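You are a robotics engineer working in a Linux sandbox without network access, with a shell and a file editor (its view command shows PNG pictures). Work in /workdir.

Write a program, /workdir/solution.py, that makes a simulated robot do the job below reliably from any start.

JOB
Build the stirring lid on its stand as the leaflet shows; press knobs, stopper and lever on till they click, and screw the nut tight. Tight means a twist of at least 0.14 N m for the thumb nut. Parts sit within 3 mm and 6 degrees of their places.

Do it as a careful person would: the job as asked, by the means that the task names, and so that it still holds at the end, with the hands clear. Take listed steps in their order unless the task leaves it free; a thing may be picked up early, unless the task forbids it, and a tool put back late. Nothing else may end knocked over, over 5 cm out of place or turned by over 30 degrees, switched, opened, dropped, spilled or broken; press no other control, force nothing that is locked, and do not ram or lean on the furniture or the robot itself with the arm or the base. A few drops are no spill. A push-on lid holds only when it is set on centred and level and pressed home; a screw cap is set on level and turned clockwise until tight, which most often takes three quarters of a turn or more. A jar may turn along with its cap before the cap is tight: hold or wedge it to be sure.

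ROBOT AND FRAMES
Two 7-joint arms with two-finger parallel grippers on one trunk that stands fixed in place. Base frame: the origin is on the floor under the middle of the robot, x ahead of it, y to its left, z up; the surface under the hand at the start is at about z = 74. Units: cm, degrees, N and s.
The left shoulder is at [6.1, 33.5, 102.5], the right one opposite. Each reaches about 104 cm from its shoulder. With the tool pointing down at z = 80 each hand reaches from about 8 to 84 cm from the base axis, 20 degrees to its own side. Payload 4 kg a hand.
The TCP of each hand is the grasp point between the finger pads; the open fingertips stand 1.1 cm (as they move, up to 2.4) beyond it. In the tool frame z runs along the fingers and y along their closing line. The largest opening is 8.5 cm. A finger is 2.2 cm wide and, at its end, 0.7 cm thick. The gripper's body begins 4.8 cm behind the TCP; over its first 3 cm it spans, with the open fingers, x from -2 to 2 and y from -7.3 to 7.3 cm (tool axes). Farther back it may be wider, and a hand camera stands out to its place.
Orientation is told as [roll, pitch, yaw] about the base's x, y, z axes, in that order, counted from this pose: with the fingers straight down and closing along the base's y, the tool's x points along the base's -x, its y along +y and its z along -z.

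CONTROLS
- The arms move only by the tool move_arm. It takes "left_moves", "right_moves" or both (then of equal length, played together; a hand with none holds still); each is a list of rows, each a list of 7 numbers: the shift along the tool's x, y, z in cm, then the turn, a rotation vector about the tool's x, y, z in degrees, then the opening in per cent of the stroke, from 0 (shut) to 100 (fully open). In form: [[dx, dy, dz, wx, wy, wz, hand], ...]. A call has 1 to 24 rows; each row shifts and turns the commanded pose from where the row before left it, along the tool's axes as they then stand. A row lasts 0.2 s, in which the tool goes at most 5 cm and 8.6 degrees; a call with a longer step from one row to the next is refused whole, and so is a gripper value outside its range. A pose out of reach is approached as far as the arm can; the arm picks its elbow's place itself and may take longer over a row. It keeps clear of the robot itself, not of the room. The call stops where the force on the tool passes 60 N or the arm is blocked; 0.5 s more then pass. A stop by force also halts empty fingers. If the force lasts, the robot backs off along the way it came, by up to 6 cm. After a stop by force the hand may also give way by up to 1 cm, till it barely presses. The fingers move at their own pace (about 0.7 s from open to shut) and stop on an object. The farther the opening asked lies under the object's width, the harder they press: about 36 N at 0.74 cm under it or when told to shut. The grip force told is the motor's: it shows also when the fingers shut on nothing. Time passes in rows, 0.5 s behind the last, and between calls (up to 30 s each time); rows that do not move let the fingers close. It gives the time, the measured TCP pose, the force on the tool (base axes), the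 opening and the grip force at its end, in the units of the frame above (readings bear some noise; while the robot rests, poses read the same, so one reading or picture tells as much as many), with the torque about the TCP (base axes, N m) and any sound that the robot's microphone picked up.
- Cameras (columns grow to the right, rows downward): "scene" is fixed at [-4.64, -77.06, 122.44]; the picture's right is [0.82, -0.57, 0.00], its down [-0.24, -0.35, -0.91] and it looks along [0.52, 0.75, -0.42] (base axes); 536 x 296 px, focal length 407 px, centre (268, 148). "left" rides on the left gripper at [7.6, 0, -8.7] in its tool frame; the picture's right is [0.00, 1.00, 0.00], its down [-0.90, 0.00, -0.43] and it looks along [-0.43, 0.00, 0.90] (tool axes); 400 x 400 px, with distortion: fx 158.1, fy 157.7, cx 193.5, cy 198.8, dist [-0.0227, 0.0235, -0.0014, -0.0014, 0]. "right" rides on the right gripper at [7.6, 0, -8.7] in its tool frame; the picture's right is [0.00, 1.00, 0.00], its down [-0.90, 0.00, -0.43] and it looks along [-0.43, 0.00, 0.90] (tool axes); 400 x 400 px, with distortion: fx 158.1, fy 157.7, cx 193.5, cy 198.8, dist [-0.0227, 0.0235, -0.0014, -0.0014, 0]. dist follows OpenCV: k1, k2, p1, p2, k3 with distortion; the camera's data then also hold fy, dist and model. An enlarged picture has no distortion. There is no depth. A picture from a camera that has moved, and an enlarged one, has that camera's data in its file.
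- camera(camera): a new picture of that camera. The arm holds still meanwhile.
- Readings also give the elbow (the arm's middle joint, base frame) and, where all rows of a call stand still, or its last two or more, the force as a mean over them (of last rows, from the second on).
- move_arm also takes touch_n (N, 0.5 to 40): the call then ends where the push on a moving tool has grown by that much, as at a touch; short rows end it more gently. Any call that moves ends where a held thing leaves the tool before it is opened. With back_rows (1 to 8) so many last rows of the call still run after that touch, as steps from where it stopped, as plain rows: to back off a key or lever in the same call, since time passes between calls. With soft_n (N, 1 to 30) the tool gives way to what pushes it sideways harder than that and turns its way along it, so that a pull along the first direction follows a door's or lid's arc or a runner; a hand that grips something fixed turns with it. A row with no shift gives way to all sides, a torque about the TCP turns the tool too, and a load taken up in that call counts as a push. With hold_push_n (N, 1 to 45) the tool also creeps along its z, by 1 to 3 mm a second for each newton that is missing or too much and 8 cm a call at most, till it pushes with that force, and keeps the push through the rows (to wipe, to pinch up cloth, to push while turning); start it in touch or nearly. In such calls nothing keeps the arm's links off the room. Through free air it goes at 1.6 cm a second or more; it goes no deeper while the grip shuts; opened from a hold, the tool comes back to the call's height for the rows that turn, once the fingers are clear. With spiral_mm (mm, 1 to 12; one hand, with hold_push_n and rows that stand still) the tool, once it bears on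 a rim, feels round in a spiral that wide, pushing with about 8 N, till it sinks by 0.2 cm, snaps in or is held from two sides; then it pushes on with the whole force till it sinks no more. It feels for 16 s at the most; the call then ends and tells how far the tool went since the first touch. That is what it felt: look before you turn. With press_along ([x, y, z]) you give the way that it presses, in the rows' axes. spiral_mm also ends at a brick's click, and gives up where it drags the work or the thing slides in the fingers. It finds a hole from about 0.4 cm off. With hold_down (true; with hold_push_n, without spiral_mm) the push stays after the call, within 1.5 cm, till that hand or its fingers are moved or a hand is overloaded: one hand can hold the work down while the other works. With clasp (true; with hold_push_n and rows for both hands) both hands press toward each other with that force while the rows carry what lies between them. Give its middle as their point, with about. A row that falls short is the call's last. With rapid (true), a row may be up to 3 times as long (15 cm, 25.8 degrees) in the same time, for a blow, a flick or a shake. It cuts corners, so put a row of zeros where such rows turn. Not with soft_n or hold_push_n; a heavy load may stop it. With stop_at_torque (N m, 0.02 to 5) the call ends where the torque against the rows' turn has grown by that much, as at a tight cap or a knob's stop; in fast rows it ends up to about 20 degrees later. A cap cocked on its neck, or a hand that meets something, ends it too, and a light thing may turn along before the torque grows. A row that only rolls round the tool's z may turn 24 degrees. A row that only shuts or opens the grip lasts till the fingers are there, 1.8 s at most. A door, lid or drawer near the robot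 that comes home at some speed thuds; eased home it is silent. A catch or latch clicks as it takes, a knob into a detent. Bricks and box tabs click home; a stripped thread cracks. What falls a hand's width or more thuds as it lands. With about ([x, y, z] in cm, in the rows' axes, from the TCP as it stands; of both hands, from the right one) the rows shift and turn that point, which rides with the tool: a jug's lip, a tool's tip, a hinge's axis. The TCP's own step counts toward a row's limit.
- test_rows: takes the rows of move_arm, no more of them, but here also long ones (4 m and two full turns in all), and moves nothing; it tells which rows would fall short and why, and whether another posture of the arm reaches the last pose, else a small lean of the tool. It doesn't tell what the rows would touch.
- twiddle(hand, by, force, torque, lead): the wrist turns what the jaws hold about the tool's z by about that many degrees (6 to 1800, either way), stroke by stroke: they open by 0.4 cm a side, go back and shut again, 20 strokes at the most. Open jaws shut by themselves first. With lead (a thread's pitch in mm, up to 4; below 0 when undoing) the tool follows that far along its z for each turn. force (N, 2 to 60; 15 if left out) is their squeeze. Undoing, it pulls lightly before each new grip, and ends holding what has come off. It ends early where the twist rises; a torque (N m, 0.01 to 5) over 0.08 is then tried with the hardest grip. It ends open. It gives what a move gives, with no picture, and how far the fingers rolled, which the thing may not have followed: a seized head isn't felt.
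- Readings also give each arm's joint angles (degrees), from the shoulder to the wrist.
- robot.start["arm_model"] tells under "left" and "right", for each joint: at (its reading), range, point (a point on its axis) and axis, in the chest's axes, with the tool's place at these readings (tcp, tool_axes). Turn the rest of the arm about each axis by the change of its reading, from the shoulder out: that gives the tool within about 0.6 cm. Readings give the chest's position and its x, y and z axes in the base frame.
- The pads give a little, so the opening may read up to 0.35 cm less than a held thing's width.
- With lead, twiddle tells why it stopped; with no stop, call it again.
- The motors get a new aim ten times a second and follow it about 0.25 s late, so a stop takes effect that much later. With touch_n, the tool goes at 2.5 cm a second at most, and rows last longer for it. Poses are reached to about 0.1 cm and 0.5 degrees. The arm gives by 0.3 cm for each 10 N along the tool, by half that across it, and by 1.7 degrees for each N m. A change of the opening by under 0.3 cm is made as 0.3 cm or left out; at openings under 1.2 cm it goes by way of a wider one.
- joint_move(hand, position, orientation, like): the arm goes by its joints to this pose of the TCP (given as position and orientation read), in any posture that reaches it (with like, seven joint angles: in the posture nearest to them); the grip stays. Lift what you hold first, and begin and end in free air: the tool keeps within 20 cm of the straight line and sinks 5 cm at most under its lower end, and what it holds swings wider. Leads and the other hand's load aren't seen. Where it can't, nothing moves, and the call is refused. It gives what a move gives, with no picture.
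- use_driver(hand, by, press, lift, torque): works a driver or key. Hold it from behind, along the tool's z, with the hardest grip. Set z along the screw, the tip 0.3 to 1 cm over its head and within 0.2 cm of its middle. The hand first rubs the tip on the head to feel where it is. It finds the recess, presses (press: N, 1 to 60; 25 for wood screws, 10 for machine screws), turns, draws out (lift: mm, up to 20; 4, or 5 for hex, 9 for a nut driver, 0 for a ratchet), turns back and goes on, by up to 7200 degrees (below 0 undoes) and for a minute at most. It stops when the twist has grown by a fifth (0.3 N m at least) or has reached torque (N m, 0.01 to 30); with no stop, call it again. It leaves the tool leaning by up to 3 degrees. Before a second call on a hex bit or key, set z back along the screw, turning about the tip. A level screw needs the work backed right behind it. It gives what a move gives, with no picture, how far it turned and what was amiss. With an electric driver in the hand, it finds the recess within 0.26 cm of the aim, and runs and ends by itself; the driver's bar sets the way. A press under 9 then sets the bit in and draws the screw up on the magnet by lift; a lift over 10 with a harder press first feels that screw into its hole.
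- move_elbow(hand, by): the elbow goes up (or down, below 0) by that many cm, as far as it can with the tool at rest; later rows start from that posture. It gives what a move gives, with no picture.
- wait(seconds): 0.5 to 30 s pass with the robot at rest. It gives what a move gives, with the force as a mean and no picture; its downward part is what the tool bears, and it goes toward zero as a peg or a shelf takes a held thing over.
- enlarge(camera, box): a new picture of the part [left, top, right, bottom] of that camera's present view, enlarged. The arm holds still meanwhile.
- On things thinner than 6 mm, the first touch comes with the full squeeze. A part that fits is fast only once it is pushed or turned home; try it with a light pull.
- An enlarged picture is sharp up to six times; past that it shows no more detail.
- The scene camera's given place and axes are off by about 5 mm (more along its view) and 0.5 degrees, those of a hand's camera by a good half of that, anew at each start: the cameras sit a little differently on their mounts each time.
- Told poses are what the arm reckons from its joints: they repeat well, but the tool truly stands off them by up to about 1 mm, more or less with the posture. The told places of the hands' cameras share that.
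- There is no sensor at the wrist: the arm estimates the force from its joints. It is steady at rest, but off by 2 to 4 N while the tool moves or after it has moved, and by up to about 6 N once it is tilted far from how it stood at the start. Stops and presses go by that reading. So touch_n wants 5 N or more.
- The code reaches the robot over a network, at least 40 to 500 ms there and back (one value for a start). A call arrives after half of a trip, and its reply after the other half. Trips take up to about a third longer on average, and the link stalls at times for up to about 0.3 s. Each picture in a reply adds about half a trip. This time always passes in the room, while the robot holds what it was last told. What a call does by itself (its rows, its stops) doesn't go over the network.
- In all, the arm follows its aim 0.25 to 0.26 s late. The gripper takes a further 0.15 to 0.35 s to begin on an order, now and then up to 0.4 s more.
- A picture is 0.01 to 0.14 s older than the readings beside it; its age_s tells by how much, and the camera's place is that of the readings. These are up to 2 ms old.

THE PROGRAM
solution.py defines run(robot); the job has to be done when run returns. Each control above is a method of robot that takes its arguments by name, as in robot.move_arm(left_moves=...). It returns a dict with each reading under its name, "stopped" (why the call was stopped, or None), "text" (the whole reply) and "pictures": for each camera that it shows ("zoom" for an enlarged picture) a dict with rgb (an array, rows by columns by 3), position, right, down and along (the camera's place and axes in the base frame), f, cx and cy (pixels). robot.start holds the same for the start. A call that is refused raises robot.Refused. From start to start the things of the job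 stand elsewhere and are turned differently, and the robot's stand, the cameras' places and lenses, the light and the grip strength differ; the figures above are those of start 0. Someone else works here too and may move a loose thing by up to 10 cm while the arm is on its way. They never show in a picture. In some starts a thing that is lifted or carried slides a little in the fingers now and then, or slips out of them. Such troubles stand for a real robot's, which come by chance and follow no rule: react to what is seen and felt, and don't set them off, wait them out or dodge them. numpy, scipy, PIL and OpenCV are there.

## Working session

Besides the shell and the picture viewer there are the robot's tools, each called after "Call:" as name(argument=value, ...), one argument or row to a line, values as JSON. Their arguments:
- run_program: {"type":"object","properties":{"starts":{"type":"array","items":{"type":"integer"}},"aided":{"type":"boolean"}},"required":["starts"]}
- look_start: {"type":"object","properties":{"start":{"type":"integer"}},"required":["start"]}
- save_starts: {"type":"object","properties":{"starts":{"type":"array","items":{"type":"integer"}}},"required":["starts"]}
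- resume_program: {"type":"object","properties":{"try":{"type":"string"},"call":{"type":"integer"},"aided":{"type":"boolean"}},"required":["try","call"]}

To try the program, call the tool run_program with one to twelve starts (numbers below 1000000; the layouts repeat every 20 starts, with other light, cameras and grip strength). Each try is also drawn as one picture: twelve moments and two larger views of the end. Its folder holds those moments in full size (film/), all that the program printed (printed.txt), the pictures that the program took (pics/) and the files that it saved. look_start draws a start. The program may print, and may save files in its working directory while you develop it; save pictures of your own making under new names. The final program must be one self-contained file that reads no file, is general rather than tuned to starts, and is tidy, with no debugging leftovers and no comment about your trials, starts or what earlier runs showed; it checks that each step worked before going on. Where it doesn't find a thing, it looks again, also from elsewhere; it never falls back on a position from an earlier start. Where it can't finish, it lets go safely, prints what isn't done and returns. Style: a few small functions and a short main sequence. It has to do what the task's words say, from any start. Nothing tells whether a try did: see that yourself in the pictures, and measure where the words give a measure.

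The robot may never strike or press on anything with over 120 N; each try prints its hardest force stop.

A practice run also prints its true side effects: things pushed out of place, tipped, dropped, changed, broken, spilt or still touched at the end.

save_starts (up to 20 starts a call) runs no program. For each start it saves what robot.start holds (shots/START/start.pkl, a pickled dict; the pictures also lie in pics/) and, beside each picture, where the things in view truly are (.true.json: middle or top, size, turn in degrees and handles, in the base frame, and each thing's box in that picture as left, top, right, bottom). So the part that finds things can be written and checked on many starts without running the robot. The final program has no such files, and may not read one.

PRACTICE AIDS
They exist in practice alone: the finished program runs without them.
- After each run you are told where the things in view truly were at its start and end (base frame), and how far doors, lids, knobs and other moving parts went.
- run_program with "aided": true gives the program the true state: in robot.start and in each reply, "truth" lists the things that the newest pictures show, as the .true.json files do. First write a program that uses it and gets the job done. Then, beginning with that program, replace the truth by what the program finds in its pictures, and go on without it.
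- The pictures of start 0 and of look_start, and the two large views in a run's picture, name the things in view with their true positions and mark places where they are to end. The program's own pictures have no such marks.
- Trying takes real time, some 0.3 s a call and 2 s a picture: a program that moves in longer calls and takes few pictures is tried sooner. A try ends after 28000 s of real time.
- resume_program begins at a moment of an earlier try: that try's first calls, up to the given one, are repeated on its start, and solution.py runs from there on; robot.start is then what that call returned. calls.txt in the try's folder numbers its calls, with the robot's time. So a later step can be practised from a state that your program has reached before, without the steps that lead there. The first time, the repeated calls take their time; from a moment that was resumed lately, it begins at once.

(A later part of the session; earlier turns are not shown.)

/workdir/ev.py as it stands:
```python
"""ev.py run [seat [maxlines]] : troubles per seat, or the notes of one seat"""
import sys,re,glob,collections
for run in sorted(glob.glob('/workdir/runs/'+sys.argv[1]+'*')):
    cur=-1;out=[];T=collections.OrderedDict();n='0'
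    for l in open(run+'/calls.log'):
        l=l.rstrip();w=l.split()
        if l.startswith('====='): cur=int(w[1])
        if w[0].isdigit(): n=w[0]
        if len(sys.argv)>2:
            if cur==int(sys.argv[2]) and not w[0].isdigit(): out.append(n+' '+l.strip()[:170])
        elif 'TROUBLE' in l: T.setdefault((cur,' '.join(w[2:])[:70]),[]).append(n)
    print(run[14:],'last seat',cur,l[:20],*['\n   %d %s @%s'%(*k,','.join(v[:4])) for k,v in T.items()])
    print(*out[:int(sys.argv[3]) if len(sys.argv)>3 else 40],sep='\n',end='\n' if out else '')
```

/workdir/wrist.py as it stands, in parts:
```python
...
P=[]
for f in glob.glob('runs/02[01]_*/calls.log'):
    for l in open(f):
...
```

```bash
cd /workdir && python ev.py 024_start22 0 60; python ev.py 024_start23 0 60
```

```text
024_start22 last seat 0 cpu 113
81 ===== 0 paddle
90 recognise paddle 0.71 [55.63 35.15 81.94] t0.1 y91.5 ERR [0.03 0.05 0.04] true t0 y-89
90 plan_move l 0.1 w0.8 pick(0.0 tilt 0 yaw -58 o2.0) place(0.0 tilt 0 yaw -60 o2.0) end tilt 0
93 refit paddle 0.85 [55.61 35.1  81.94] t0.1 y-88.5 moved [-0.02 -0.05 -0.  ] ERR [ 0.01 -0.    0.04] true t0 y-89
95 lower 0.01
98 seen_in_hand paddle [55.54 35.04 85.44] t0.2 y-88.2 moved [0. 0. 0.] ERR [ 0.04 -0.06  0.04] true t0 y-88
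100 fit stand 0.68 [52.94 17.79 78.51] t0.0 y-89.9 moved [ 0.03 -0.04 -0.  ]
101 seen_in_hand paddle [53.03 19.12 86.18] t0.3 y-89.6 moved [0. 0. 0.] ERR [ 0.03  0.02 -0.02] true t0 y-90
102 DROP paddle insert [52.85 19.02 84.36]
103 SLIDE paddle tool [-0.13  0.06  2.61] world [ 0.1  -0.08 -2.61] tilt -0 true t0 y-90 w1.76
104 TROUBLE insert it was dropped for the test
106 SLIDE paddle tool [-1.26 -0.   -1.87] world [ 0.64 -1.09  1.87] tilt 14 true t14 y-96 w0.80
107 lower 0.81
143 recognise paddle -0.00 [49.89 40.49 78.06] t76.4 y70.4 ERR [15.39 17.79  3.46] true t92 y-143
143 recognise paddle 0.40 [34.5  22.66 74.54] t91.7 y-142.6 ERR [ 0.   -0.04 -0.06] true t92 y-143
143 recognise paddle 0.09 [56.17 27.78 75.02] t86.5 y-179.3 ERR [21.67  5.08  0.42] true t92 y-143
143 recognise paddle 0.02 [51.87 10.34 74.43] t86.2 y179.5 ERR [ 17.37 -12.36  -0.17] true t92 y-143
143 recognise paddle 0.03 [50.35 45.04 76.53] t89.6 y107.5 ERR [15.85 22.34  1.93] true t92 y-143
143 recognise paddle 0.04 [34.19 22.85 75.64] t93.1 y-144.7 ERR [-0.31  0.15  1.04] true t92 y-143
143 recognise paddle 0.04 [34.25 22.73 75.78] t93.7 y-144.4 ERR [-0.25  0.03  1.18] true t92 y-143
143 recognise paddle 0.07 [64.66 25.07 73.24] t106.1 y-120.0 ERR [30.16  2.37 -1.36] true t92 y-143
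156 recognise paddle 0.36 [34.53 22.64 74.57] t90.6 y-142.6 ERR [ 0.03 -0.06 -0.03] true t92 y-143
156 TROUBLE plan_rough the paddle lies where it cannot be taken
201 recognise paddle 0.35 [34.53 22.63 74.8 ] t86.2 y-142.7 ERR [ 0.03 -0.07  0.2 ] true t92 y-143
211 recognise paddle 0.26 [34.49 22.65 74.67] t89.3 y-142.4 ERR [-0.01 -0.05  0.07] true t92 y-143
233 recognise paddle -0.01 [53.79 29.58 77.58] t90.3 y-160.1 ERR [19.29  6.88  2.98] true t92 y-143
233 recognise paddle 0.02 [53.14 11.17 78.74] t83.2 y-70.4 ERR [ 18.64 -11.53   4.14] true t92 y-143
233 recognise paddle 0.38 [34.47 22.66 74.78] t86.6 y-142.5 ERR [-0.03 -0.04  0.18] true t92 y-143
233 recognise paddle 0.05 [54.95 16.86 76.97] t97.6 y168.6 ERR [20.45 -5.84  2.37] true t92 y-143
233 recognise paddle 0.04 [50.37 43.71 76.52] t96.4 y98.1 ERR [15.87 21.01  1.92] true t92 y-143
233 recognise paddle 0.01 [50.97 18.13 84.63] t90.1 y142.9 ERR [16.47 -4.57 10.03] true t92 y-143
233 recognise paddle 0.19 [34.47 22.66 74.79] t86.3 y-142.5 ERR [-0.03 -0.04  0.19] true t92 y-143
233 recognise paddle 0.05 [19.94 -0.81 81.41] t90.4 y-91.1 ERR [-14.56 -23.51   6.81] true t92 y-143
241 recognise paddle 0.36 [34.51 22.63 74.74] t87.2 y-142.1 ERR [ 0.01 -0.07  0.14] true t92 y-143
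241 TROUBLE plan_rough the paddle lies where it cannot be taken
290 recognise paddle 0.37 [34.5  22.61 74.76] t86.6 y-142.0 ERR [-0.   -0.09  0.16] true t92 y-143
290 TROUBLE plan_rough the paddle lies where it cannot be taken
335 recognise paddle 0.36 [34.51 22.61 74.7 ] t87.4 y-142.0 ERR [ 0.01 -0.09  0.1 ] true t92 y-143
335 TROUBLE plan_rough the paddle lies where it cannot be taken
380 recognise paddle 0.36 [38.18 17.97 74.39] t93.6 y38.0 ERR [ 3.68 -4.73 -0.21] true t92 y-143
380 TROUBLE plan_rough the paddle lies where it cannot be taken
380 TROUBLE FAILED the paddle does not get to its place
380 cpu 113
024_start23 last seat 0 cpu 224
93 ===== 0 paddle
102 recognise paddle 0.61 [50.35 24.74 81.87] t0.1 y92.9 ERR [ 0.05  0.04 -0.03] true t0 y-87
102 plan_move l 0.1 w0.8 pick(0.0 tilt 0 yaw 33 o2.0) place(0.0 tilt 0 yaw 30 o2.0) end tilt 0
105 refit paddle 0.88 [50.37 24.75 81.87] t0.1 y92.8 moved [0.02 0.   0.  ] ERR [ 0.07  0.05 -0.03] true t0 y-87
107 lower -0.00
110 seen_in_hand paddle [50.31 24.78 85.37] t0.2 y92.7 moved [0. 0. 0.] ERR [ 0.01  0.08 -0.03] true t0 y-87
111 DROP paddle travel [48.01  4.06 86.24]
112 SLIDE paddle tool [0.02 0.17 4.55] world [-0.11  0.13 -4.55] tilt 0 true t0 y-89 w1.79
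113 TROUBLE travel it was dropped for the test
150 recognise paddle 0.06 [61.04 30.39 75.67] t90.8 y178.7 ERR [13.14 26.39 -6.03] true t0 y-89
150 recognise paddle 0.00 [44.21 -4.07 76.74] t0.0 y156.0 ERR [-3.69 -8.07 -4.96] true t0 y-89
150 recognise paddle 0.00 [ 58.63 -23.42  75.  ] t0.0 y72.0 ERR [ 10.73 -27.42  -6.7 ] true t0 y-89
150 recognise paddle 0.00 [ 38.82 -32.86  76.61] t0.0 y96.0 ERR [ -9.08 -36.86  -5.09] true t0 y-89
150 recognise paddle 0.05 [34.92 27.5  76.69] t79.8 y-152.8 ERR [-12.98  23.5   -5.01] true t0 y-89
150 recognise paddle 0.00 [42.99 -2.39 81.31] t0.0 y174.0 ERR [-4.91 -6.39 -0.39] true t0 y-89
150 recognise paddle 0.00 [34.51 27.51 77.19] t96.9 y-147.7 ERR [-13.39  23.51  -4.51] true t0 y-89
150 recognise paddle 0.00 [ 54.82 -22.27  83.43] t0.0 y42.0 ERR [  6.92 -26.27   1.73] true t0 y-89
159 recognise paddle 0.01 [46.87  2.42 91.37] t88.8 y26.8 ERR [-1.03 -1.58  9.67] true t0 y-89
173 recognise paddle 0.00 [48.17  4.12 81.62] t0.0 y90.0 ERR [ 0.27  0.12 -0.08] true t0 y-89
191 recognise paddle 0.11 [58.57 24.8  77.91] t65.1 y-117.3 ERR [10.67 20.8  -3.79] true t0 y-89
191 recognise paddle 0.01 [44.46  0.81 89.26] t91.9 y-93.7 ERR [-3.44 -3.19  7.56] true t0 y-89
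191 recognise paddle 0.00 [ 30.23 -15.73  75.01] t0.0 y84.0 ERR [-17.67 -19.73  -6.69] true t0 y-89
191 recognise paddle 0.00 [ 29.38 -25.18  75.97] t0.0 y144.0 ERR [-18.52 -29.18  -5.73] true t0 y-89
191 recognise paddle 0.06 [ 58.2  -14.61  75.75] t89.1 y-29.9 ERR [ 10.3  -18.61  -5.95] true t0 y-89
191 recognise paddle -0.02 [37.93 21.49 76.46] t83.8 y0.3 ERR [-9.97 17.49 -5.24] true t0 y-89
191 recognise paddle 0.00 [29.65 37.42 37.3 ] t96.3 y-8.5 ERR [-18.25  33.42 -44.4 ] true t0 y-89
191 recognise paddle 0.00 [44.9  -1.24 84.25] t0.0 y0.0 ERR [-3.   -5.24  2.55] true t0 y-89
207 recognise paddle 0.05 [55.79 20.62 81.26] t96.6 y-126.0 ERR [ 7.89 16.62 -0.44] true t0 y-89
207 recognise paddle -0.02 [ 42.41 -30.81  74.88] t85.4 y160.8 ERR [ -5.49 -34.81  -6.82] true t0 y-89
207 recognise paddle 0.00 [ 58.36 -22.75  77.05] t0.0 y168.0 ERR [ 10.46 -26.75  -4.65] true t0 y-89
207 recognise paddle 0.00 [44.1  -5.32 77.76] t0.0 y0.0 ERR [-3.8  -9.32 -3.94] true t0 y-89
207 recognise paddle 0.00 [ 23.51 -35.94  75.36] t0.0 y90.0 ERR [-24.39 -39.94  -6.34] true t0 y-89
207 recognise paddle -0.08 [33.92 19.16 84.42] t90.0 y90.0 ERR [-13.98  15.16   2.72] true t0 y-89
207 recognise paddle 0.00 [ 39.8  -31.59  80.31] t0.0 y0.0 ERR [ -8.1  -35.59  -1.39] true t0 y-89
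207 recognise paddle -0.00 [ 58.69 -15.06  82.31] t86.3 y16.9 ERR [ 10.79 -19.06   0.61] true t0 y-89
223 recognise paddle 0.00 [ 39.34 -33.65  75.02] t0.0 y96.0 ERR [ -8.56 -37.65  -6.68] true t0 y-89
223 recognise paddle 0.00 [ 30.43 -25.78  80.87] t0.0 y6.0 ERR [-17.47 -29.78  -0.83] true t0 y-89
223 recognise paddle 0.00 [ 60.15 -25.8   75.57] t0.0 y156.0 ERR [ 12.25 -29.8   -6.13] true t0 y-89
223 recognise paddle 0.00 [ 23.4  -38.99  74.95] t0.0 y90.0 ERR [-24.5  -42.99  -6.75] true t0 y-89
223 recognise paddle 0.08 [59.96 -8.61 77.17] t97.0 y171.0 ERR [ 12.06 -12.61  -4.53] true t0 y-89
223 recognise paddle 0.00 [ 26.24 -25.89  77.37] t0.0 y96.0 ERR [-21.66 -29.89  -4.33] true t0 y-89
223 recognise paddle 0.00 [ 38.66 -32.11  81.29] t0.0 y90.0 ERR [ -9.24 -36.11  -0.41] true t0 y-89
240 recognise paddle 0.01 [58.9  30.33 78.75] t85.3 y-155.5 ERR [11.   26.33 -2.95] true t0 y-89
240 recognise paddle 0.01 [44.82  0.4  79.25] t87.6 y165.5 ERR [-3.08 -3.6  -2.45] true t0 y-89
240 recognise paddle 0.00 [46.24 43.45 77.05] t0.0 y174.0 ERR [-1.66 39.45 -4.65] true t0 y-89
240 recognise paddle 0.00 [23.75  7.91 75.5 ] t0.0 y90.0 ERR [-24.15   3.91  -6.2 ] true t0 y-89
240 recognise paddle 0.03 [38.75 28.43 77.32] t71.0 y174.8 ERR [-9.15 24.43 -4.38] true t0 y-89
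240 recognise paddle 0.05 [43.95 -1.39 81.76] t0.0 y156.2 ERR [-3.95 -5.39  0.06] true t0 y-89
240 recognise paddle 0.03 [58.31 16.35 81.53] t93.8 y177.0 ERR [10.41 12.35 -0.17] true t0 y-89
240 recognise paddle -0.01 [35.5  27.79 77.52] t81.4 y-156.3 ERR [-12.4   23.79  -4.18] true t0 y-89
254 recognise paddle 0.02 [44.62 28.91 94.45] t88.9 y177.7 ERR [-3.28 24.91 12.75] true t0 y-89
254 recognise paddle 0.00 [23.46 57.79 75.65] t0.0 y84.0 ERR [-24.44  53.79  -6.05] true t0 y-89
254 recognise paddle 0.02 [40.81 27.79 75.6 ] t92.8 y153.1 ERR [-7.09 23.79 -6.1 ] true t0 y-89
254 recognise paddle 0.00 [52.24 64.19 80.59] t0.0 y60.0 ERR [ 4.34 60.19 -1.11] true t0 y-89
254 recognise paddle 0.00 [70.31 68.92 78.2 ] t0.0 y102.0 ERR [22.41 64.92 -3.5 ] true t0 y-89
254 recognise paddle 0.02 [31.52 22.79 75.92] t95.1 y-96.4 ERR [-16.38  18.79  -5.78] true t0 y-89
254 recognise paddle 0.00 [43.67 63.67 81.17] t0.0 y0.0 ERR [-4.23 59.67 -0.53] true t0 y-89
254 recognise paddle 0.00 [26.07 55.96 82.13] t0.0 y90.0 ERR [-21.83  51.96   0.43] true t0 y-89
271 recognise paddle -0.04 [79.94 49.48 59.39] t90.3 y-153.6 ERR [ 32.04  45.48 -22.31] true t0 y-89
271 recognise paddle -0.03 [  8.33 -64.75  16.65] t87.2 y89.4 ERR [-39.57 -68.75 -65.05] true t0 y-89
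```

```bash
cd /workdir && python ev.py 024_start20 13 70 | cut -c1-150; cat pano.py | head -40; cat dev.py | head -80
```

```text
024_start20 last seat 15 cpu 612
3542 ===== 13 washer
3554 recognise washer 0.99 [ 47.42 -12.63  76.12] t0.0 y-1.8 ERR [0.02 0.07 0.02] true t0 y-90
3554 plan_move l 2.3 w2.1 pick(0.4 tilt 15 yaw 28 o3.3) place(1.3 tilt 15 yaw 90 o3.3) end tilt 180
3561 refit washer 1.00 [ 47.37 -12.61  76.12] t180.0 y19.6 moved [-0.05  0.02 -0.  ] ERR [-0.03  0.09  0.02] true t0 y-90
3563 lower -0.03
3566 seen_in_hand washer [ 47.36 -12.61  79.64] t180.0 y28.4 moved [0. 0. 0.] ERR [ 0.06  0.09 -0.06] true t0 y-82
3567 DROP washer travel [ 47.42 -12.6   87.67]
3568 SLIDE washer tool [ 4.58  0.15 11.  ] world [ -1.46  -0.61 -11.81] tilt 30 true t30 y-56 w2.95
3569 TROUBLE travel it was dropped for the test
3606 recognise seal 0.00 [ 46.43 -12.78  75.39] t0.0 y0.0 ERR [ -3.17 -15.18  -7.81] true t180 y-163
3606 recognise washer 0.88 [ 45.88 -13.23  76.02] t29.9 y-3.9 ERR [-0.02  0.07  0.12] true t30 y-56
3606 recognise long spring 0.06 [60.32 -2.53 74.01] t7.6 y-0.3 ERR [14.62 -4.43 -9.49] true t90 y111
3606 recognise long spring 0.00 [59.28  0.74 75.52] t52.2 y112.1 ERR [13.58 -1.16 -7.98] true t90 y111
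3606 recognise long spring 0.00 [ 58.46 -14.25  76.49] t55.7 y178.4 ERR [ 12.76 -16.15  -7.01] true t90 y111
3606 recognise long spring 0.00 [59.88 22.27 75.05] t49.3 y0.7 ERR [14.18 20.37 -8.45] true t90 y111
3606 recognise long spring 0.00 [29.83 31.56 73.45] t0.0 y0.0 ERR [-15.87  29.66 -10.05] true t90 y111
3606 recognise long spring 0.00 [59.16  1.31 75.71] t88.0 y46.4 ERR [13.46 -0.59 -7.79] true t90 y111
3606 recognise long spring 0.08 [58.83 -8.35 75.92] t89.1 y177.6 ERR [ 13.13 -10.25  -7.58] true t90 y111
3606 recognise long spring 0.00 [59.67 17.41 74.77] t86.2 y150.4 ERR [13.97 15.51 -8.73] true t90 y111
3614 recognise washer 0.88 [ 45.91 -13.23  75.93] t30.6 y-7.9 ERR [0.01 0.07 0.03] true t30 y-56
3614 plan_move r 1.8 w2.1 pick(1.3 tilt 31 yaw -134 o3.3) place(0.0 tilt 0 yaw 0 o3.3) end tilt 180
3620 refit washer 0.97 [ 45.84 -13.27  75.93] t149.4 y-134.4 moved [-0.07 -0.04 -0.  ] ERR [-0.06  0.03  0.03] true t30 y-56
3622 lower -0.02
3625 seen_in_hand washer [ 45.8  -13.25  79.48] t148.4 y-134.3 moved [-0.07 -0.05 -0.  ] ERR [-0.1  -0.05  0.08] true t32 y-65
3627 TROUBLE travel the washer slipped in the fingers
3666 recognise washer 0.97 [32.21  2.63 74.22] t0.0 y4.1 ERR [0.01 0.23 0.02] true t0 y-146
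3666 recognise long spring 0.00 [59.31  0.77 75.51] t55.1 y140.0 ERR [13.61 -1.13 -7.99] true t90 y111
3666 recognise long spring 0.00 [59.82 22.28 75.34] t38.7 y-2.0 ERR [14.12 20.38 -8.16] true t90 y111
3666 recognise long spring 0.00 [29.84 31.53 73.29] t0.0 y0.0 ERR [-15.86  29.63 -10.21] true t90 y111
3666 recognise long spring 0.00 [ 57.32 -14.8   77.98] t46.0 y158.7 ERR [ 11.62 -16.7   -5.52] true t90 y111
3666 recognise long spring 0.11 [58.57 -7.92 76.36] t90.2 y-179.6 ERR [12.87 -9.82 -7.14] true t90 y111
3666 recognise long spring 0.16 [ 57.1  -14.74  78.51] t57.3 y142.8 ERR [ 11.4  -16.64  -4.99] true t90 y111
3666 recognise long spring 0.00 [59.77 17.34 74.66] t90.0 y38.4 ERR [14.07 15.44 -8.84] true t90 y111
3666 recognise long spring 0.01 [58.93 -8.41 75.78] t89.8 y179.6 ERR [ 13.23 -10.31  -7.72] true t90 y111
3676 recognise washer 1.00 [32.25  2.6  74.22] t0.0 y6.5 ERR [0.05 0.2  0.02] true t0 y-146
3676 TROUBLE plan_rough the washer lies where it cannot be taken
3712 recognise long spring 0.15 [ 57.4  -14.8   78.11] t86.4 y104.9 ERR [ 11.7  -16.7   -5.39] true t90 y111
3712 recognise long spring 0.00 [59.22  0.76 75.67] t49.1 y124.7 ERR [13.52 -1.14 -7.83] true t90 y111
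3712 recognise long spring 0.00 [59.8  22.3  75.32] t38.0 y-0.4 ERR [14.1  20.4  -8.18] true t90 y111
3712 recognise long spring 0.00 [29.84 31.57 73.45] t0.0 y0.0 ERR [-15.86  29.67 -10.05] true t90 y111
3712 recognise long spring 0.09 [59.21 -8.36 75.36] t61.6 y-176.1 ERR [ 13.51 -10.26  -8.14] true t90 y111
3712 recognise long spring 0.02 [ 57.07 -14.8   78.3 ] t93.7 y-173.6 ERR [ 11.37 -16.7   -5.2 ] true t90 y111
3712 recognise long spring 0.00 [59.31  1.25 75.52] t91.0 y-9.5 ERR [13.61 -0.65 -7.98] true t90 y111
3712 recognise long spring 0.06 [59.03 -8.19 75.67] t88.4 y177.0 ERR [ 13.33 -10.09  -7.83] true t90 y111
3722 recognise washer 1.00 [32.24  2.6  74.22] t0.0 y8.5 ERR [0.04 0.2  0.02] true t0 y-146
3722 TROUBLE plan_rough the washer lies where it cannot be taken
3759 recognise long spring 0.00 [59.35  0.77 75.45] t51.5 y124.1 ERR [13.65 -1.13 -8.05] true t90 y111
3759 recognise long spring 0.00 [59.84 22.31 75.21] t44.9 y-2.8 ERR [14.14 20.41 -8.29] true t90 y111
3759 recognise long spring 0.00 [29.85 31.59 73.8 ] t0.0 y0.0 ERR [-15.85  29.69  -9.7 ] true t90 y111
3759 recognise long spring 0.02 [ 57.2  -14.7   78.06] t54.3 y90.0 ERR [ 11.5  -16.6   -5.44] true t90 y111
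3759 recognise long spring 0.00 [58.82 -8.33 75.94] t90.1 y179.9 ERR [ 13.12 -10.23  -7.56] true t90 y111
3759 recognise long spring 0.16 [ 57.3  -14.7   78.21] t55.5 y129.6 ERR [ 11.6  -16.6   -5.29] true t90 y111
3759 recognise long spring 0.01 [58.86 -8.34 75.91] t87.8 y176.9 ERR [ 13.16 -10.24  -7.59] true t90 y111
3759 recognise long spring 0.00 [ 58.7  -12.72  76.14] t55.0 y176.9 ERR [ 13.   -14.62  -7.36] true t90 y111
3769 recognise washer 0.99 [32.23  2.6  74.22] t0.0 y8.9 ERR [0.03 0.2  0.02] true t0 y-146
3769 TROUBLE plan_rough the washer lies where it cannot be taken
3805 recognise seal 0.00 [ 52.25 -25.12  75.04] t0.0 y0.0 ERR [  2.65 -27.52  -8.16] true t180 y-163
3805 recognise long spring 0.00 [59.34  0.81 75.44] t54.3 y124.6 ERR [13.64 -1.09 -8.06] true t90 y111
3805 recognise long spring 0.01 [ 57.04 -14.93  78.34] t94.2 y-18.2 ERR [ 11.34 -16.83  -5.16] true t90 y111
3805 recognise long spring 0.00 [59.81 22.28 75.3 ] t42.5 y-1.0 ERR [14.11 20.38 -8.2 ] true t90 y111
3805 recognise long spring 0.00 [29.8  31.48 73.64] t0.0 y0.0 ERR [-15.9   29.58  -9.86] true t90 y111
3805 recognise long spring 0.02 [59.02 -8.46 75.63] t60.6 y-176.3 ERR [ 13.32 -10.36  -7.87] true t90 y111
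3805 recognise long spring 0.00 [ 59.01 -13.38  75.69] t91.4 y-179.0 ERR [ 13.31 -15.28  -7.81] true t90 y111
3805 recognise long spring 0.02 [58.88 -8.32 75.89] t88.4 y177.5 ERR [ 13.18 -10.22  -7.61] true t90 y111
3805 recognise long spring 0.00 [59.75 17.39 74.66] t90.0 y53.8 ERR [14.05 15.49 -8.84] true t90 y111
3815 recognise washer 0.99 [32.21  2.6  74.22] t0.0 y-11.3 ERR [0.01 0.2  0.02] true t0 y-146
3815 TROUBLE plan_rough the washer lies where it cannot be taken
3815 TROUBLE FAILED the washer does not get to its place
3815 STATE 14 call 3815 cpu 515
"""helpers: rebuild the bench and the panoramas of a run"""
import dev,numpy as np,pickle,cv2,types,glob
def bench(C,run,state=0):
    run=glob.glob('/workdir/runs/'+run)[0];D=pickle.load(open(f'{run}/state_{state}.pkl','rb'));K=dev.kinds(C)
    st=pickle.load(open('/workdir/shots/0/start.pkl','rb'));st={**st,**D['readings'],**D['model']}
    b=C.Bench(types.SimpleNamespace(start=st));b.table=D['table'];b.unseen=0.
    for a,d in zip(b.arms,D['arms']): vars(a).update(d)
    for n,d in D['things']: t=C.Thing(K[n]);vars(t).update(d);b.things.append(t)
    V,arms=dev.views(C,run)
    for a in b.arms: vars(arms[a.side]).update(mount=a.mount,skew=a.skew,balance=a.balance)
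    return b,V
def panos(C,V,lo=0,hi=1e9):
    out=[];V=[v for v in V if lo<=v.n<=hi];i=0
    while i+6<=len(V):
        G=V[i:i+6]
        if G[-1].n-G[0].n==5 and all(np.allclose(g.told_tool,G[0].told_tool,atol=.06) for g in G):
            whole,focal,centre=np.zeros((800,1160,3),np.uint8),495.,np.array([580.,600.])
            for g in G:
                z=focal/g.focal;cv2.warpAffine(g.rgb,np.column_stack([z*np.eye(2),centre-z*g.centre]),whole.shape[1::-1],whole,borderMode=cv2.BORDER_TRANSPARENT)
            g.arm.told,g.arm.width=g.told_tool,g.width
            v=C.View(dict(rgb=whole,right=g.told[:3,0],down=g.told[:3,1],along=g.told[:3,2],position=g.told[:3,3],f=focal,cx=centre[0],cy=centre[1]),g.arm);v.n=g.n;v.truth=g.truth;out.append(v);i+=6
        else: i+=1
    return out
def draw(C,v,things):
    im=v.rgb.copy()
    for t in things:
        if t.pose is None: continue
        i=t.shape.outline(C.apply(C.inverse(t.pose),v.camera[:3,3]))[0]
        for p in v.project(C.apply(t.pose,t.shape.points[i])):
            if abs(p).max()<1e4: cv2.circle(im,(int(p[0]*8),int(p[1]*8)),8,(255,0,255),-1,cv2.LINE_AA,3)
    return im
def loadpan(C,f):
    D=pickle.load(open(f,'rb'));s=int(f[:-4].split('start')[-1]);b=dev.fakebench(C,s);A={a.side:a for a in b.arms};V=[]
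    for k,a in A.items(): a.mount,a.skew,a.balance=D['arms'][k]
    for rgb,told,fo,c,tool,w,side in D['views']:
        v=C.View(dict(rgb=rgb,right=told[:3,0],down=told[:3,1],along=told[:3,2],position=told[:3,3],f=fo,cx=c[0],cy=c[1]),A[side]);v.told_tool,v.width=tool,w;V.append(v)
    b.things=[C.Thing(C.STAND,D['stand'])]+[C.Thing(C.LEAFLET,D['leaflet'])]*(D['leaflet'] is not None);b.table=D['stand'][2,3]
    return b,V,s
"""development helpers (not part of the solution)"""
import glob,json,pickle,time,os,sys,types
import numpy as np,cv2
def load():
    src=''.join(open(f).read() for f in sorted(glob.glob('/workdir/src/*.py')))
    open('/tmp/core_%d.py'%os.getpid(),'w').write(src)
    m=types.ModuleType('core');exec(compile(src,'/tmp/core_%d.py'%os.getpid(),'exec'),m.__dict__);return m
class Tap:
    """logs every call; keeps what is needed to rebuild the views"""
    def __init__(s,robot,n0=0):
        s._r=robot;s.start=robot.start;s.Refused=robot.Refused;s.n=n0;s.tag='';s.log=open('calls.log','w');s.more=open('more.log','w');s.meta=[];s.last=dict(robot.start)
    def __getattr__(s,name):
        def f(**kw):
            t=time.time();s.n+=1
            short={k:(v if not k.endswith('moves') else (len(v),np.round(np.sum(v,0)[:6],2).tolist(),round(v[-1][6],1))) for k,v in kw.items()}
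            short=' '.join(f'{k[0] if k.endswith("moves") else k}={v}' for k,v in short.items() if k not in('position','orientation','like')).replace(', ',',')
            try: r=getattr(s._r,name)(**kw)
            except s.Refused as e:
                print(s.n,s.tag,name,short,'REFUSED',e,file=s.log,flush=True);raise
            s.last.update(r)
            side=kw.get('hand') or kw.get('camera') or ('left' if 'left_moves' in kw else 'right')
            if name in('enlarge','camera'):
                s.meta.append(dict(n=s.n,tag=s.tag,side=side,read={k:v for k,v in s.last.items() if k.startswith(side+'_')},truth=r.get('truth')))
                print(s.n,s.tag,name,short,'%.1fs'%(time.time()-t),file=s.log,flush=True)
            else:
                extra=[l for l in r['text'].split('\n') if not l.startswith(('left_','right_','time','chest','stopped')) and 'joints allow' not in l]
                print(s.n,s.tag,name,short,'->',*[str(r.get(side+'_'+k)).replace(', ',',') for k in('position','orientation','force','gripper_width')],r['stopped'] or '',*extra,file=s.log,flush=True)
                print(s.n,r.get('time'),'%.1fs'%(time.time()-t),*[r.get(side+'_'+k) for k in('moment','grasp_force','joint angles')],file=s.more,flush=True)
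            return r
        return f
    def save(s):
        pickle.dump(s.meta,open('meta.pkl','wb'))
class FakeArm:
    def __init__(s,side): s.side=side;s.mount=np.eye(4);s.skew=np.eye(4);s.balance=np.ones(3)
def views(C,run,arms=None):
    """rebuilds the views of a run: list of views with .tag and .n"""
    arms=arms or {k:FakeArm(k) for k in('left','right')};out=[]
    M=pickle.load(open(run+'/meta.pkl','rb'))
    F=sorted(glob.glob(run+'/pics/*_zoom.json'),key=lambda f:int(os.path.basename(f).split('_')[0]))[-len(M):]
    for m,f in zip(M,F):
        f=[f]
        if m['side']=='scene': continue
        p=json.load(open(f[0]));p['rgb']=cv2.imread(f[0][:-4]+'png')[...,::-1].copy()
        a=arms[m['side']];r=m['read'];T=np.eye(4)
        T[:3,:3]=C.Rotation.from_euler('xyz',r[a.side+'_orientation'],degrees=True).as_matrix()
        a.told=C.placed(T@C.DOWN,r[a.side+'_position']);a.width=r[a.side+'_gripper_width']
        v=C.View(p,a);v.tag=m['tag'];v.n=m['n'];v.truth=m.get('truth');out.append(v)
    return out,arms
def truth(s):
    th={}
    for c in ['scene','left','right']:
        for t in json.load(open(f'/workdir/shots/{s%20}/pics/000_{c}.true.json'))['things']: th[t['name'],tuple(t['centre'])]=t
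    return list(th.values())
def sheet(ims,cols,name='a',scale=1.0):
    ims=list(ims)
    while len(ims)%cols: ims.append(np.zeros_like(ims[0]))
    im=np.vstack([np.hstack(ims[i:i+cols]) for i in range(0,len(ims),cols)])
    if scale!=1: im=cv2.resize(im,None,fx=scale,fy=scale,interpolation=cv2.INTER_AREA)
    cv2.imwrite(f'/workdir/v/{name}.png',im[...,::-1] if im.ndim==3 else im)
def overlay(C,view,items,zoom=2,crop=None,allEdges=False,gamma=1.0):
    """items: (shape,pose[,colour]); crop=(world point, radius cm) -> 400x400 tile"""
    if crop is None: x0,y0,size=0,0,view.rgb.shape[1];out=size*zoom
    else:
        c=view.project(np.array(crop[0],float));r=crop[1]*view.scale(np.array(crop[0],float));x0,y0,size=c[0]-r,c[1]-r,2*r;out=200*zoom
    k=out/size
    im=cv2.warpAffine(view.rgb,np.array([[k,0,-x0*k],[0,k,-y0*k]]),(out,out),flags=cv2.INTER_CUBIC)
    if gamma!=1: im=(255*(im/255.)**gamma).astype('u1')
    for it in items:
        shape,pose=it[:2];col=it[2] if len(it)>2 else (255,0,255)
        eye=C.apply(C.inverse(pose),view.camera[:3,3])
        if allEdges:
            f=(shape.faces*C.unit(shape.points-eye)[:,None]).sum(2)<0
            i=np.flatnonzero((f[:,0]!=f[:,1])|(f.all(1)&((shape.faces[:,0]*shape.faces[:,1]).sum(1)<.85)))
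            i=i[shape.entries(eye,shape.points[i]).min(1)>.998]
        else: i=shape.outline(eye)[0]
        for p in (view.project(C.apply(pose,shape.points[i]))-[x0,y0])*k:
            if abs(p).max()<1e4: cv2.circle(im,(int(p[0]*8),int(p[1]*8)),7,col,-1,cv2.LINE_AA,3)
    return im
def rectify(C,view,pose,xs,ys,res=40,grid=True):
    """the picture seen on the plane z=0 of pose"""
```

```bash
cd /workdir && python ev.py 024_start20 10 400 | cut -c1-150 | awk '!/recognise/ || $4>0.15' | head -40;  python ev.py 024_start20 11 400 | cut -c1-150 | awk '!/recognise/ || $5>0.15' | head -40; python ev.py 024_start21 0 400 | cut -c1-150 | awk '!/recognise/ || $4>0.15' | head -40
```

```text
024_start20 last seat 15 cpu 612
1166 ===== 10 seal
1178 recognise seal 0.97 [ 41.87 -12.62  75.62] t0.0 y2.2 ERR [-0.03  0.08  0.02] true t0 y-90
1178 plan_move r 0.9 w1.9 pick(0.0 tilt 0 yaw 167 o3.1) place(0.2 tilt 0 yaw 135 o3.1) end tilt 180
1182 refit seal 0.96 [ 41.84 -12.63  75.62] t180.0 y-12.9 moved [-0.03 -0.01 -0.  ] ERR [-0.06  0.07  0.02] true t0 y-90
1184 lower -0.05
1187 seen_in_hand seal [ 41.81 -12.58  79.12] t179.9 y-12.8 moved [0. 0. 0.] ERR [-0.19  0.02  0.02] true t0 y-80
1190 DROP seal travel [47.93  3.93 91.49]
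1191 SLIDE seal tool [0.23 0.09 3.18] world [ 0.11 -0.22 -3.18] tilt 61 true t61 y-126 w2.64
1192 TROUBLE travel it was dropped for the test
1399 TROUBLE search the seal is not to be seen
1601 TROUBLE search the seal is not to be seen
1803 TROUBLE search the seal is not to be seen
2005 TROUBLE search the seal is not to be seen
2207 TROUBLE search the seal is not to be seen
2207 TROUBLE FAILED the seal does not get to its place
2207 STATE 11 call 2207 cpu 181
024_start20 last seat 15 cpu 612
2207 ===== 11 long spring
2217 recognise long spring 0.86 [ 45.91 -24.14  76.12] t0.0 y-41.1 ERR [0.01 0.06 0.02] true t0 y-135
2217 plan_move r 0.3 w1.4 pick(0.1 tilt 0 yaw 124 o2.6) place(0.2 tilt 0 yaw 135 o2.6) end tilt 180
2221 refit long spring 0.78 [ 45.87 -24.09  76.12] t180.0 y110.4 moved [-0.05  0.04 -0.  ] ERR [-0.03  0.11  0.02] true t0 y-135
2223 lower 0.01
2226 seen_in_hand long spring [ 45.91 -23.99  79.66] t179.7 y124.2 moved [0. 0. 0.] ERR [-0.09  0.11 -0.04] true t0 y-134
2229 fit lid 0.86 [47.86  1.31 82.9 ] t0.0 y-90.1 moved [-0.    0.03  0.  ] ERR [-0.04  0.01  0.  ] true t0 y-90
2230 seen_in_hand long spring [47.86  3.95 91.9 ] t179.7 y134.8 moved [0. 0. 0.] ERR [-0.14  0.05  0.  ] true t0 y-123
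2231 DROP long spring insert [47.88  3.88 90.03]
2232 SLIDE long spring tool [-0.21  3.    6.54] world [-2.28 -1.95 -6.55] tilt 90 true t90 y111 w2.35
2233 TROUBLE insert it was dropped for the test
2274 recognise seal 0.00 [ 47.68 -12.48  74.63] t0.0 y0.0 ERR [ -1.92 -14.88  -8.57] true t180 y-163
2274 recognise seal 0.00 [ 52.4  -25.2   74.93] t0.0 y0.0 ERR [  2.8  -27.6   -8.27] true t180 y-163
2370 recognise long spring 0.21 [ 59.03 -14.12  76.41] t90.0 y104.6 ERR [ 13.33 -16.02  -7.09] true t90 y111
2405 recognise long spring 0.20 [ 47.11 -27.64  76.13] t36.9 y113.4 ERR [  1.41 -29.54  -7.37] true t90 y111
2424 recognise long spring 0.19 [57.32 21.29 79.46] t27.4 y8.8 ERR [11.62 19.39 -4.04] true t90 y111
2441 TROUBLE search the long spring is not to be seen
2476 recognise seal 0.00 [ 47.28 -12.51  75.21] t0.0 y0.0 ERR [ -2.32 -14.91  -7.99] true t180 y-163
2523 recognise long spring 0.19 [59.05 22.44 76.41] t90.0 y-15.5 ERR [13.35 20.54 -7.09] true t90 y111
2588 recognise long spring 0.23 [ 47.6  -28.18  75.42] t29.2 y-132.2 ERR [  1.9  -30.08  -8.08] true t90 y111
2626 recognise long spring 0.20 [57.45 21.24 79.37] t41.7 y-94.4 ERR [11.75 19.34 -4.13] true t90 y111
2643 recognise long spring 0.37 [ 59.67 -13.84  74.66] t90.0 y-110.4 ERR [ 13.97 -15.74  -8.84] true t90 y111
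2654 recognise long spring 0.19 [ 59.86 -13.51  74.71] t90.0 y179.4 ERR [ 14.16 -15.41  -8.79] true t90 y111
2780 recognise long spring 0.17 [ 59.06 -13.29  76.41] t90.0 y98.1 ERR [ 13.36 -15.19  -7.09] true t90 y111
2815 recognise long spring 0.20 [ 47.16 -27.75  75.68] t52.2 y97.7 ERR [  1.46 -29.65  -7.82] true t90 y111
2834 recognise long spring 0.16 [59.71 17.29 74.66] t90.0 y-99.5 ERR [14.01 15.39 -8.84] true t90 y111
2851 TROUBLE search the long spring is not to be seen
2886 recognise seal 0.00 [ 47.65 -12.46  74.5 ] t0.0 y0.0 ERR [ -1.95 -14.86  -8.7 ] true t180 y-163
2886 recognise long spring 0.16 [59.02 -8.55 75.61] t93.4 y-174.6 ERR [ 13.32 -10.45  -7.89] true t90 y111
3036 recognise long spring 0.19 [57.29 21.27 79.51] t28.0 y-12.6 ERR [11.59 19.37 -3.99] true t90 y111
3053 recognise long spring 0.17 [ 59.22 -13.46  75.29] t44.8 y-78.6 ERR [ 13.52 -15.36  -8.21] true t90 y111
3053 TROUBLE search the long spring is not to be seen
3088 recognise seal 0.00 [ 47.5  -12.28  74.89] t0.0 y0.0 ERR [ -2.1  -14.68  -8.31] true t180 y-163
024_start21 last seat 15 cpu 261
91 ===== 0 paddle
99 recognise paddle 0.61 [56.88 26.05 81.98] t0.3 y88.7 ERR [-0.02 -0.05  0.08] true t0 y-91
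99 plan_move l 0.1 w0.8 pick(0.0 tilt 0 yaw 59 o2.0) place(0.0 tilt 0 yaw 60 o2.0) end tilt 0
102 refit paddle 0.82 [56.91 26.08 81.98] t0.3 y-91.4 moved [ 0.03  0.03 -0.  ] ERR [ 0.01 -0.02  0.08] true t0 y-91
104 lower -0.06
107 seen_in_hand paddle [56.86 26.06 85.5 ] t0.5 y-91.2 moved [0. 0. 0.] ERR [-0.04 -0.04  0.  ] true t0 y-91
109 fit stand 0.87 [52.95  7.74 78.38] t0.0 y-90.0 moved [0.11 0.02 0.  ]
110 seen_in_hand paddle [52.84  8.94 86.09] t0.2 y-90.0 moved [0. 0. 0.] ERR [-0.06 -0.06  0.09] true t0 y-90
112 fit stand 0.88 [52.94  7.74 78.38] t0.0 y-90.0 moved [-0.01  0.01  0.  ]
113 seen_in_hand paddle [52.96  9.02 84.17] t0.2 y-90.0 moved [0. 0. 0.] ERR [-0.04  0.02  0.07] true t0 y-90
114 DROP paddle insert [52.95  8.98 83.86]
115 SLIDE paddle tool [0.05 0.09 2.17] world [-0.1  -0.   -2.17] tilt 0 true t0 y-91 w1.80
116 TROUBLE insert it was dropped for the test
119 lower 2.39
164 recognise paddle 0.34 [39.35  4.89 80.68] t0.0 y89.2 ERR [-0.05 -0.01 -0.02] true t0 y-91
176 recognise paddle 0.18 [39.29  4.92 80.68] t0.0 y89.2 ERR [-0.11  0.02 -0.02] true t0 y-91
354 recognise paddle 0.17 [38.66  4.29 78.68] t0.0 y88.9 ERR [-0.74 -0.61 -2.02] true t0 y-91
354 TROUBLE search the paddle is not to be seen
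387 recognise paddle 0.34 [70.85 -9.46 73.93] t94.2 y-178.1 ERR [ 31.45 -14.36  -6.77] true t0 y-91
387 recognise paddle 0.22 [69.91 -9.66 74.95] t88.6 y-177.7 ERR [ 30.51 -14.56  -5.75] true t0 y-91
401 recognise paddle 0.16 [63.89 -9.36 82.86] t92.2 y179.6 ERR [ 24.49 -14.26   2.16] true t0 y-91
417 recognise paddle 0.19 [ 64.31 -10.15  81.84] t90.0 y-177.5 ERR [ 24.91 -15.05   1.14] true t0 y-91
470 recognise paddle 0.40 [52.94 32.08 75.2 ] t89.0 y80.9 ERR [13.54 27.18 -5.5 ] true t0 y-91
506 recognise paddle 0.24 [37.88  2.16 76.65] t3.2 y89.4 ERR [-1.52 -2.74 -4.05] true t0 y-91
506 recognise paddle 0.30 [39.33  4.75 80.68] t0.0 y-91.1 ERR [-0.07 -0.15 -0.02] true t0 y-91
513 recognise paddle 0.37 [39.39  4.89 80.68] t0.0 y89.2 ERR [-0.01 -0.01 -0.02] true t0 y-91
513 plan_move l 0.1 w0.8 pick(0.0 tilt 0 yaw 59 o2.0) place(0.0 tilt 0 yaw 60 o2.0) end tilt 0
516 refit paddle 0.77 [39.4   4.94 80.68] t0.0 y89.0 moved [0.01 0.05 0.  ] ERR [-0.    0.04 -0.02] true t0 y-91
518 lower -0.01
521 seen_in_hand paddle [39.39  4.91 84.22] t0.4 y88.8 moved [0. 0. 0.] ERR [-0.01  0.01 -0.08] true t0 y-91
523 fit stand 0.87 [52.92  7.72 78.38] t0.0 y-90.0 moved [-0.01 -0.03  0.  ]
524 seen_in_hand paddle [52.99  8.99 86.06] t0.2 y90.0 moved [0. 0. 0.] ERR [-0.01 -0.01 -0.04] true t0 y-90
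526 fit stand 0.85 [52.94  7.74 78.38] t0.0 y-90.0 moved [0.02 0.03 0.  ]
527 seen_in_hand paddle [52.86  9.   84.13] t0.3 y90.0 moved [0. 0. 0.] ERR [-0.04  0.   -0.07] true t0 y-90
529 lower 0.02
530 lower 0.02
533 fit stand 0.85 [52.93  7.73 78.38] t0.0 y-90.0 moved [-0.01 -0.01  0.  ]
534 refit paddle 0.70 [52.96  9.02 81.68] t0.0 y-89.9 moved [0.02 0.05 0.  ] ERR [ 0.06  0.02 -0.02] true t0 y-90
534 STATE 1 call 534 cpu 93
```

```bash
cd /workdir && grep -H "left the tool" runs/*/calls.log | sed -E 's/runs\///; s/\/calls.log//' | cut -c1-230; for f in runs/*/calls.log; do grep -H -B3 -A3 "slipped out" $f | grep -v enlarge | cut -c1-200; done | head -40
```

```text
020_start2:731 push_home move_arm l=(5,[0.11,-0.1,-3.21,-0.06,0.05,-0.1],8.2) -> [52.99,14.24,87.43] [0.1,0.0,-90.3] [0.4,-2.1,1.2] 1.22 stopped in row 2 (left hand): the held thing left the tool; the commanded pose is now the mea
020_start4:522 take move_arm l=(5,[-1.76,-0.01,-3.03,0.0,0.0,0.0],0.0) -> [57.63,-29.34,77.3] [0.0,-30.0,-49.3] [0.4,0.1,1.2] 0.0 stopped in row 1 (left hand): the held thing left the tool; the commanded pose is now the measured o
020_start5:877 take move_arm r=(5,[0.01,-0.02,-3.5,0.0,0.0,0.0],18.8) -> [26.95,-4.23,78.48] [-0.3,0.2,-28.9] [1.5,-1.6,-1.1] 1.8 stopped in row 3 (right hand): the held thing left the tool; the commanded pose is now the measured 
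021_start12:783 take move_arm r=(5,[2.03,-0.74,-2.75,0.0,0.0,0.0],18.8) -> [31.63,-2.64,77.7] [-15.0,35.5,72.1] [3.2,2.8,-2.9] 1.71 stopped in row 1 (right hand): the held thing left the tool; the commanded pose is now the measure
021_start12:856 travel move_arm r=(4,[-0.08,11.96,-0.02,-0.3,-0.01,-0.09],18.8) -> [35.54,2.24,97.26] [0.0,0.0,-0.1] [0.3,0.6,-3.5] 1.57 stopped in row 4 (right hand): the held thing left the tool; the commanded pose is now the me
021_start19:149 take move_arm l=(5,[0.04,0.01,-3.5,0.0,0.0,0.0],0.0) -> [35.36,26.42,82.47] [0.1,0.6,115.0] [1.0,1.5,-0.2] 0.0 stopped in row 5 (left hand): the held thing left the tool; the commanded pose is now the measured one
022_start16:786 travel joint_move hand=right -> [39.5,-45.68,110.9] [2.8,4.9,45.5] [-0.5,-0.5,-1.0] 1.92 stopped (right hand): the held thing left the tool; the commanded pose is now the measured one heard: thud
024_start20:3627 travel joint_move hand=right -> [44.14,-1.56,90.71] [8.5,22.4,-77.4] [1.3,-1.9,1.4] 0.0 stopped (right hand): the held thing left the tool; the commanded pose is now the measured one heard: thud
runs/020_start4/calls.log-   lower -0.03
runs/020_start4/calls.log-521 close_on move_arm l=(1,[0.0,0.0,0.0,0.0,0.0,0.0],0.0) -> [57.66,-29.35,76.92] [-0.1,-30.1,-49.3] [-0.5,-0.5,1.3] 1.28 
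runs/020_start4/calls.log-522 take move_arm l=(5,[-1.76,-0.01,-3.03,0.0,0.0,0.0],0.0) -> [57.63,-29.34,77.3] [0.0,-30.0,-49.3] [0.4,0.1,1.2] 0.0 stopped in row 1 (left hand): the held thing left the t
runs/020_start4/calls.log:   TROUBLE check_hold the stopper slipped out of the fingers
runs/020_start4/calls.log-523 travel move_arm l=(4,[-4.0,0.0,-6.93,0.0,0.0,0.0],0.0) -> [57.59,-29.33,85.33] [-0.1,-30.1,-49.3] [-0.1,0.1,1.2] 0.0 
runs/020_start4/calls.log-524 travel joint_move hand=left -> [64.51,14.6,102.67] [6.8,-14.9,-36.8] [0.3,-0.7,0.9] 0.0 
runs/020_start4/calls.log-525 travel joint_move hand=left -> [38.04,45.93,112.06] [-0.1,-0.1,-19.9] [-0.2,-0.4,1.5] 0.0 
runs/021_start12/calls.log-   lower -0.04
runs/021_start12/calls.log-782 close_on move_arm r=(1,[0.0,0.0,0.0,0.0,0.0,0.0],18.8) -> [31.64,-2.58,77.05] [-15.0,35.5,72.1] [3.5,2.5,0.1] 1.45 
runs/021_start12/calls.log-783 take move_arm r=(5,[2.03,-0.74,-2.75,0.0,0.0,0.0],18.8) -> [31.63,-2.64,77.7] [-15.0,35.5,72.1] [3.2,2.8,-2.9] 1.71 stopped in row 1 (right hand): the held thing left th
runs/021_start12/calls.log:   TROUBLE take the seal slipped out of the fingers
runs/021_start12/calls.log-784 travel move_arm r=(3,[2.9,-1.05,-3.93,0.0,0.0,0.0],18.8) -> [31.61,-2.63,82.72] [-15.0,35.4,72.1] [2.5,1.1,-2.6] 1.71 
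runs/021_start12/calls.log-785 travel joint_move hand=right -> [43.0,-25.38,97.75] [-21.4,17.2,3.4] [2.6,2.3,-1.9] 1.71 
runs/021_start12/calls.log-786 travel joint_move hand=right -> [37.94,-46.03,112.01] [0.1,0.2,-60.1] [2.5,0.8,-1.5] 1.71 
runs/021_start19/calls.log-   lower -0.07
runs/021_start19/calls.log-148 close_on move_arm l=(1,[0.0,0.0,0.0,0.0,0.0,0.0],0.0) -> [35.3,26.49,78.9] [0.2,0.6,115.0] [0.5,0.3,0.1] 2.12 
runs/021_start19/calls.log-149 take move_arm l=(5,[0.04,0.01,-3.5,0.0,0.0,0.0],0.0) -> [35.36,26.42,82.47] [0.1,0.6,115.0] [1.0,1.5,-0.2] 0.0 stopped in row 5 (left hand): the held thing left the tool
runs/021_start19/calls.log:   TROUBLE take the lid slipped out of the fingers
runs/021_start19/calls.log-150 travel joint_move hand=left -> [43.11,20.73,92.11] [0.1,-0.6,57.6] [0.4,1.1,-1.0] 0.0 
runs/021_start19/calls.log-151 travel joint_move hand=left -> [45.52,15.02,105.3] [0.1,-0.2,0.0] [0.2,1.0,-2.8] 0.0 
runs/021_start19/calls.log-152 travel move_arm l=(2,[-0.01,0.01,-0.01,-0.06,0.26,0.21],0.0) -> [45.53,15.02,105.28] [0.1,-0.1,0.1] [0.3,1.2,-2.6] 0.0 
```

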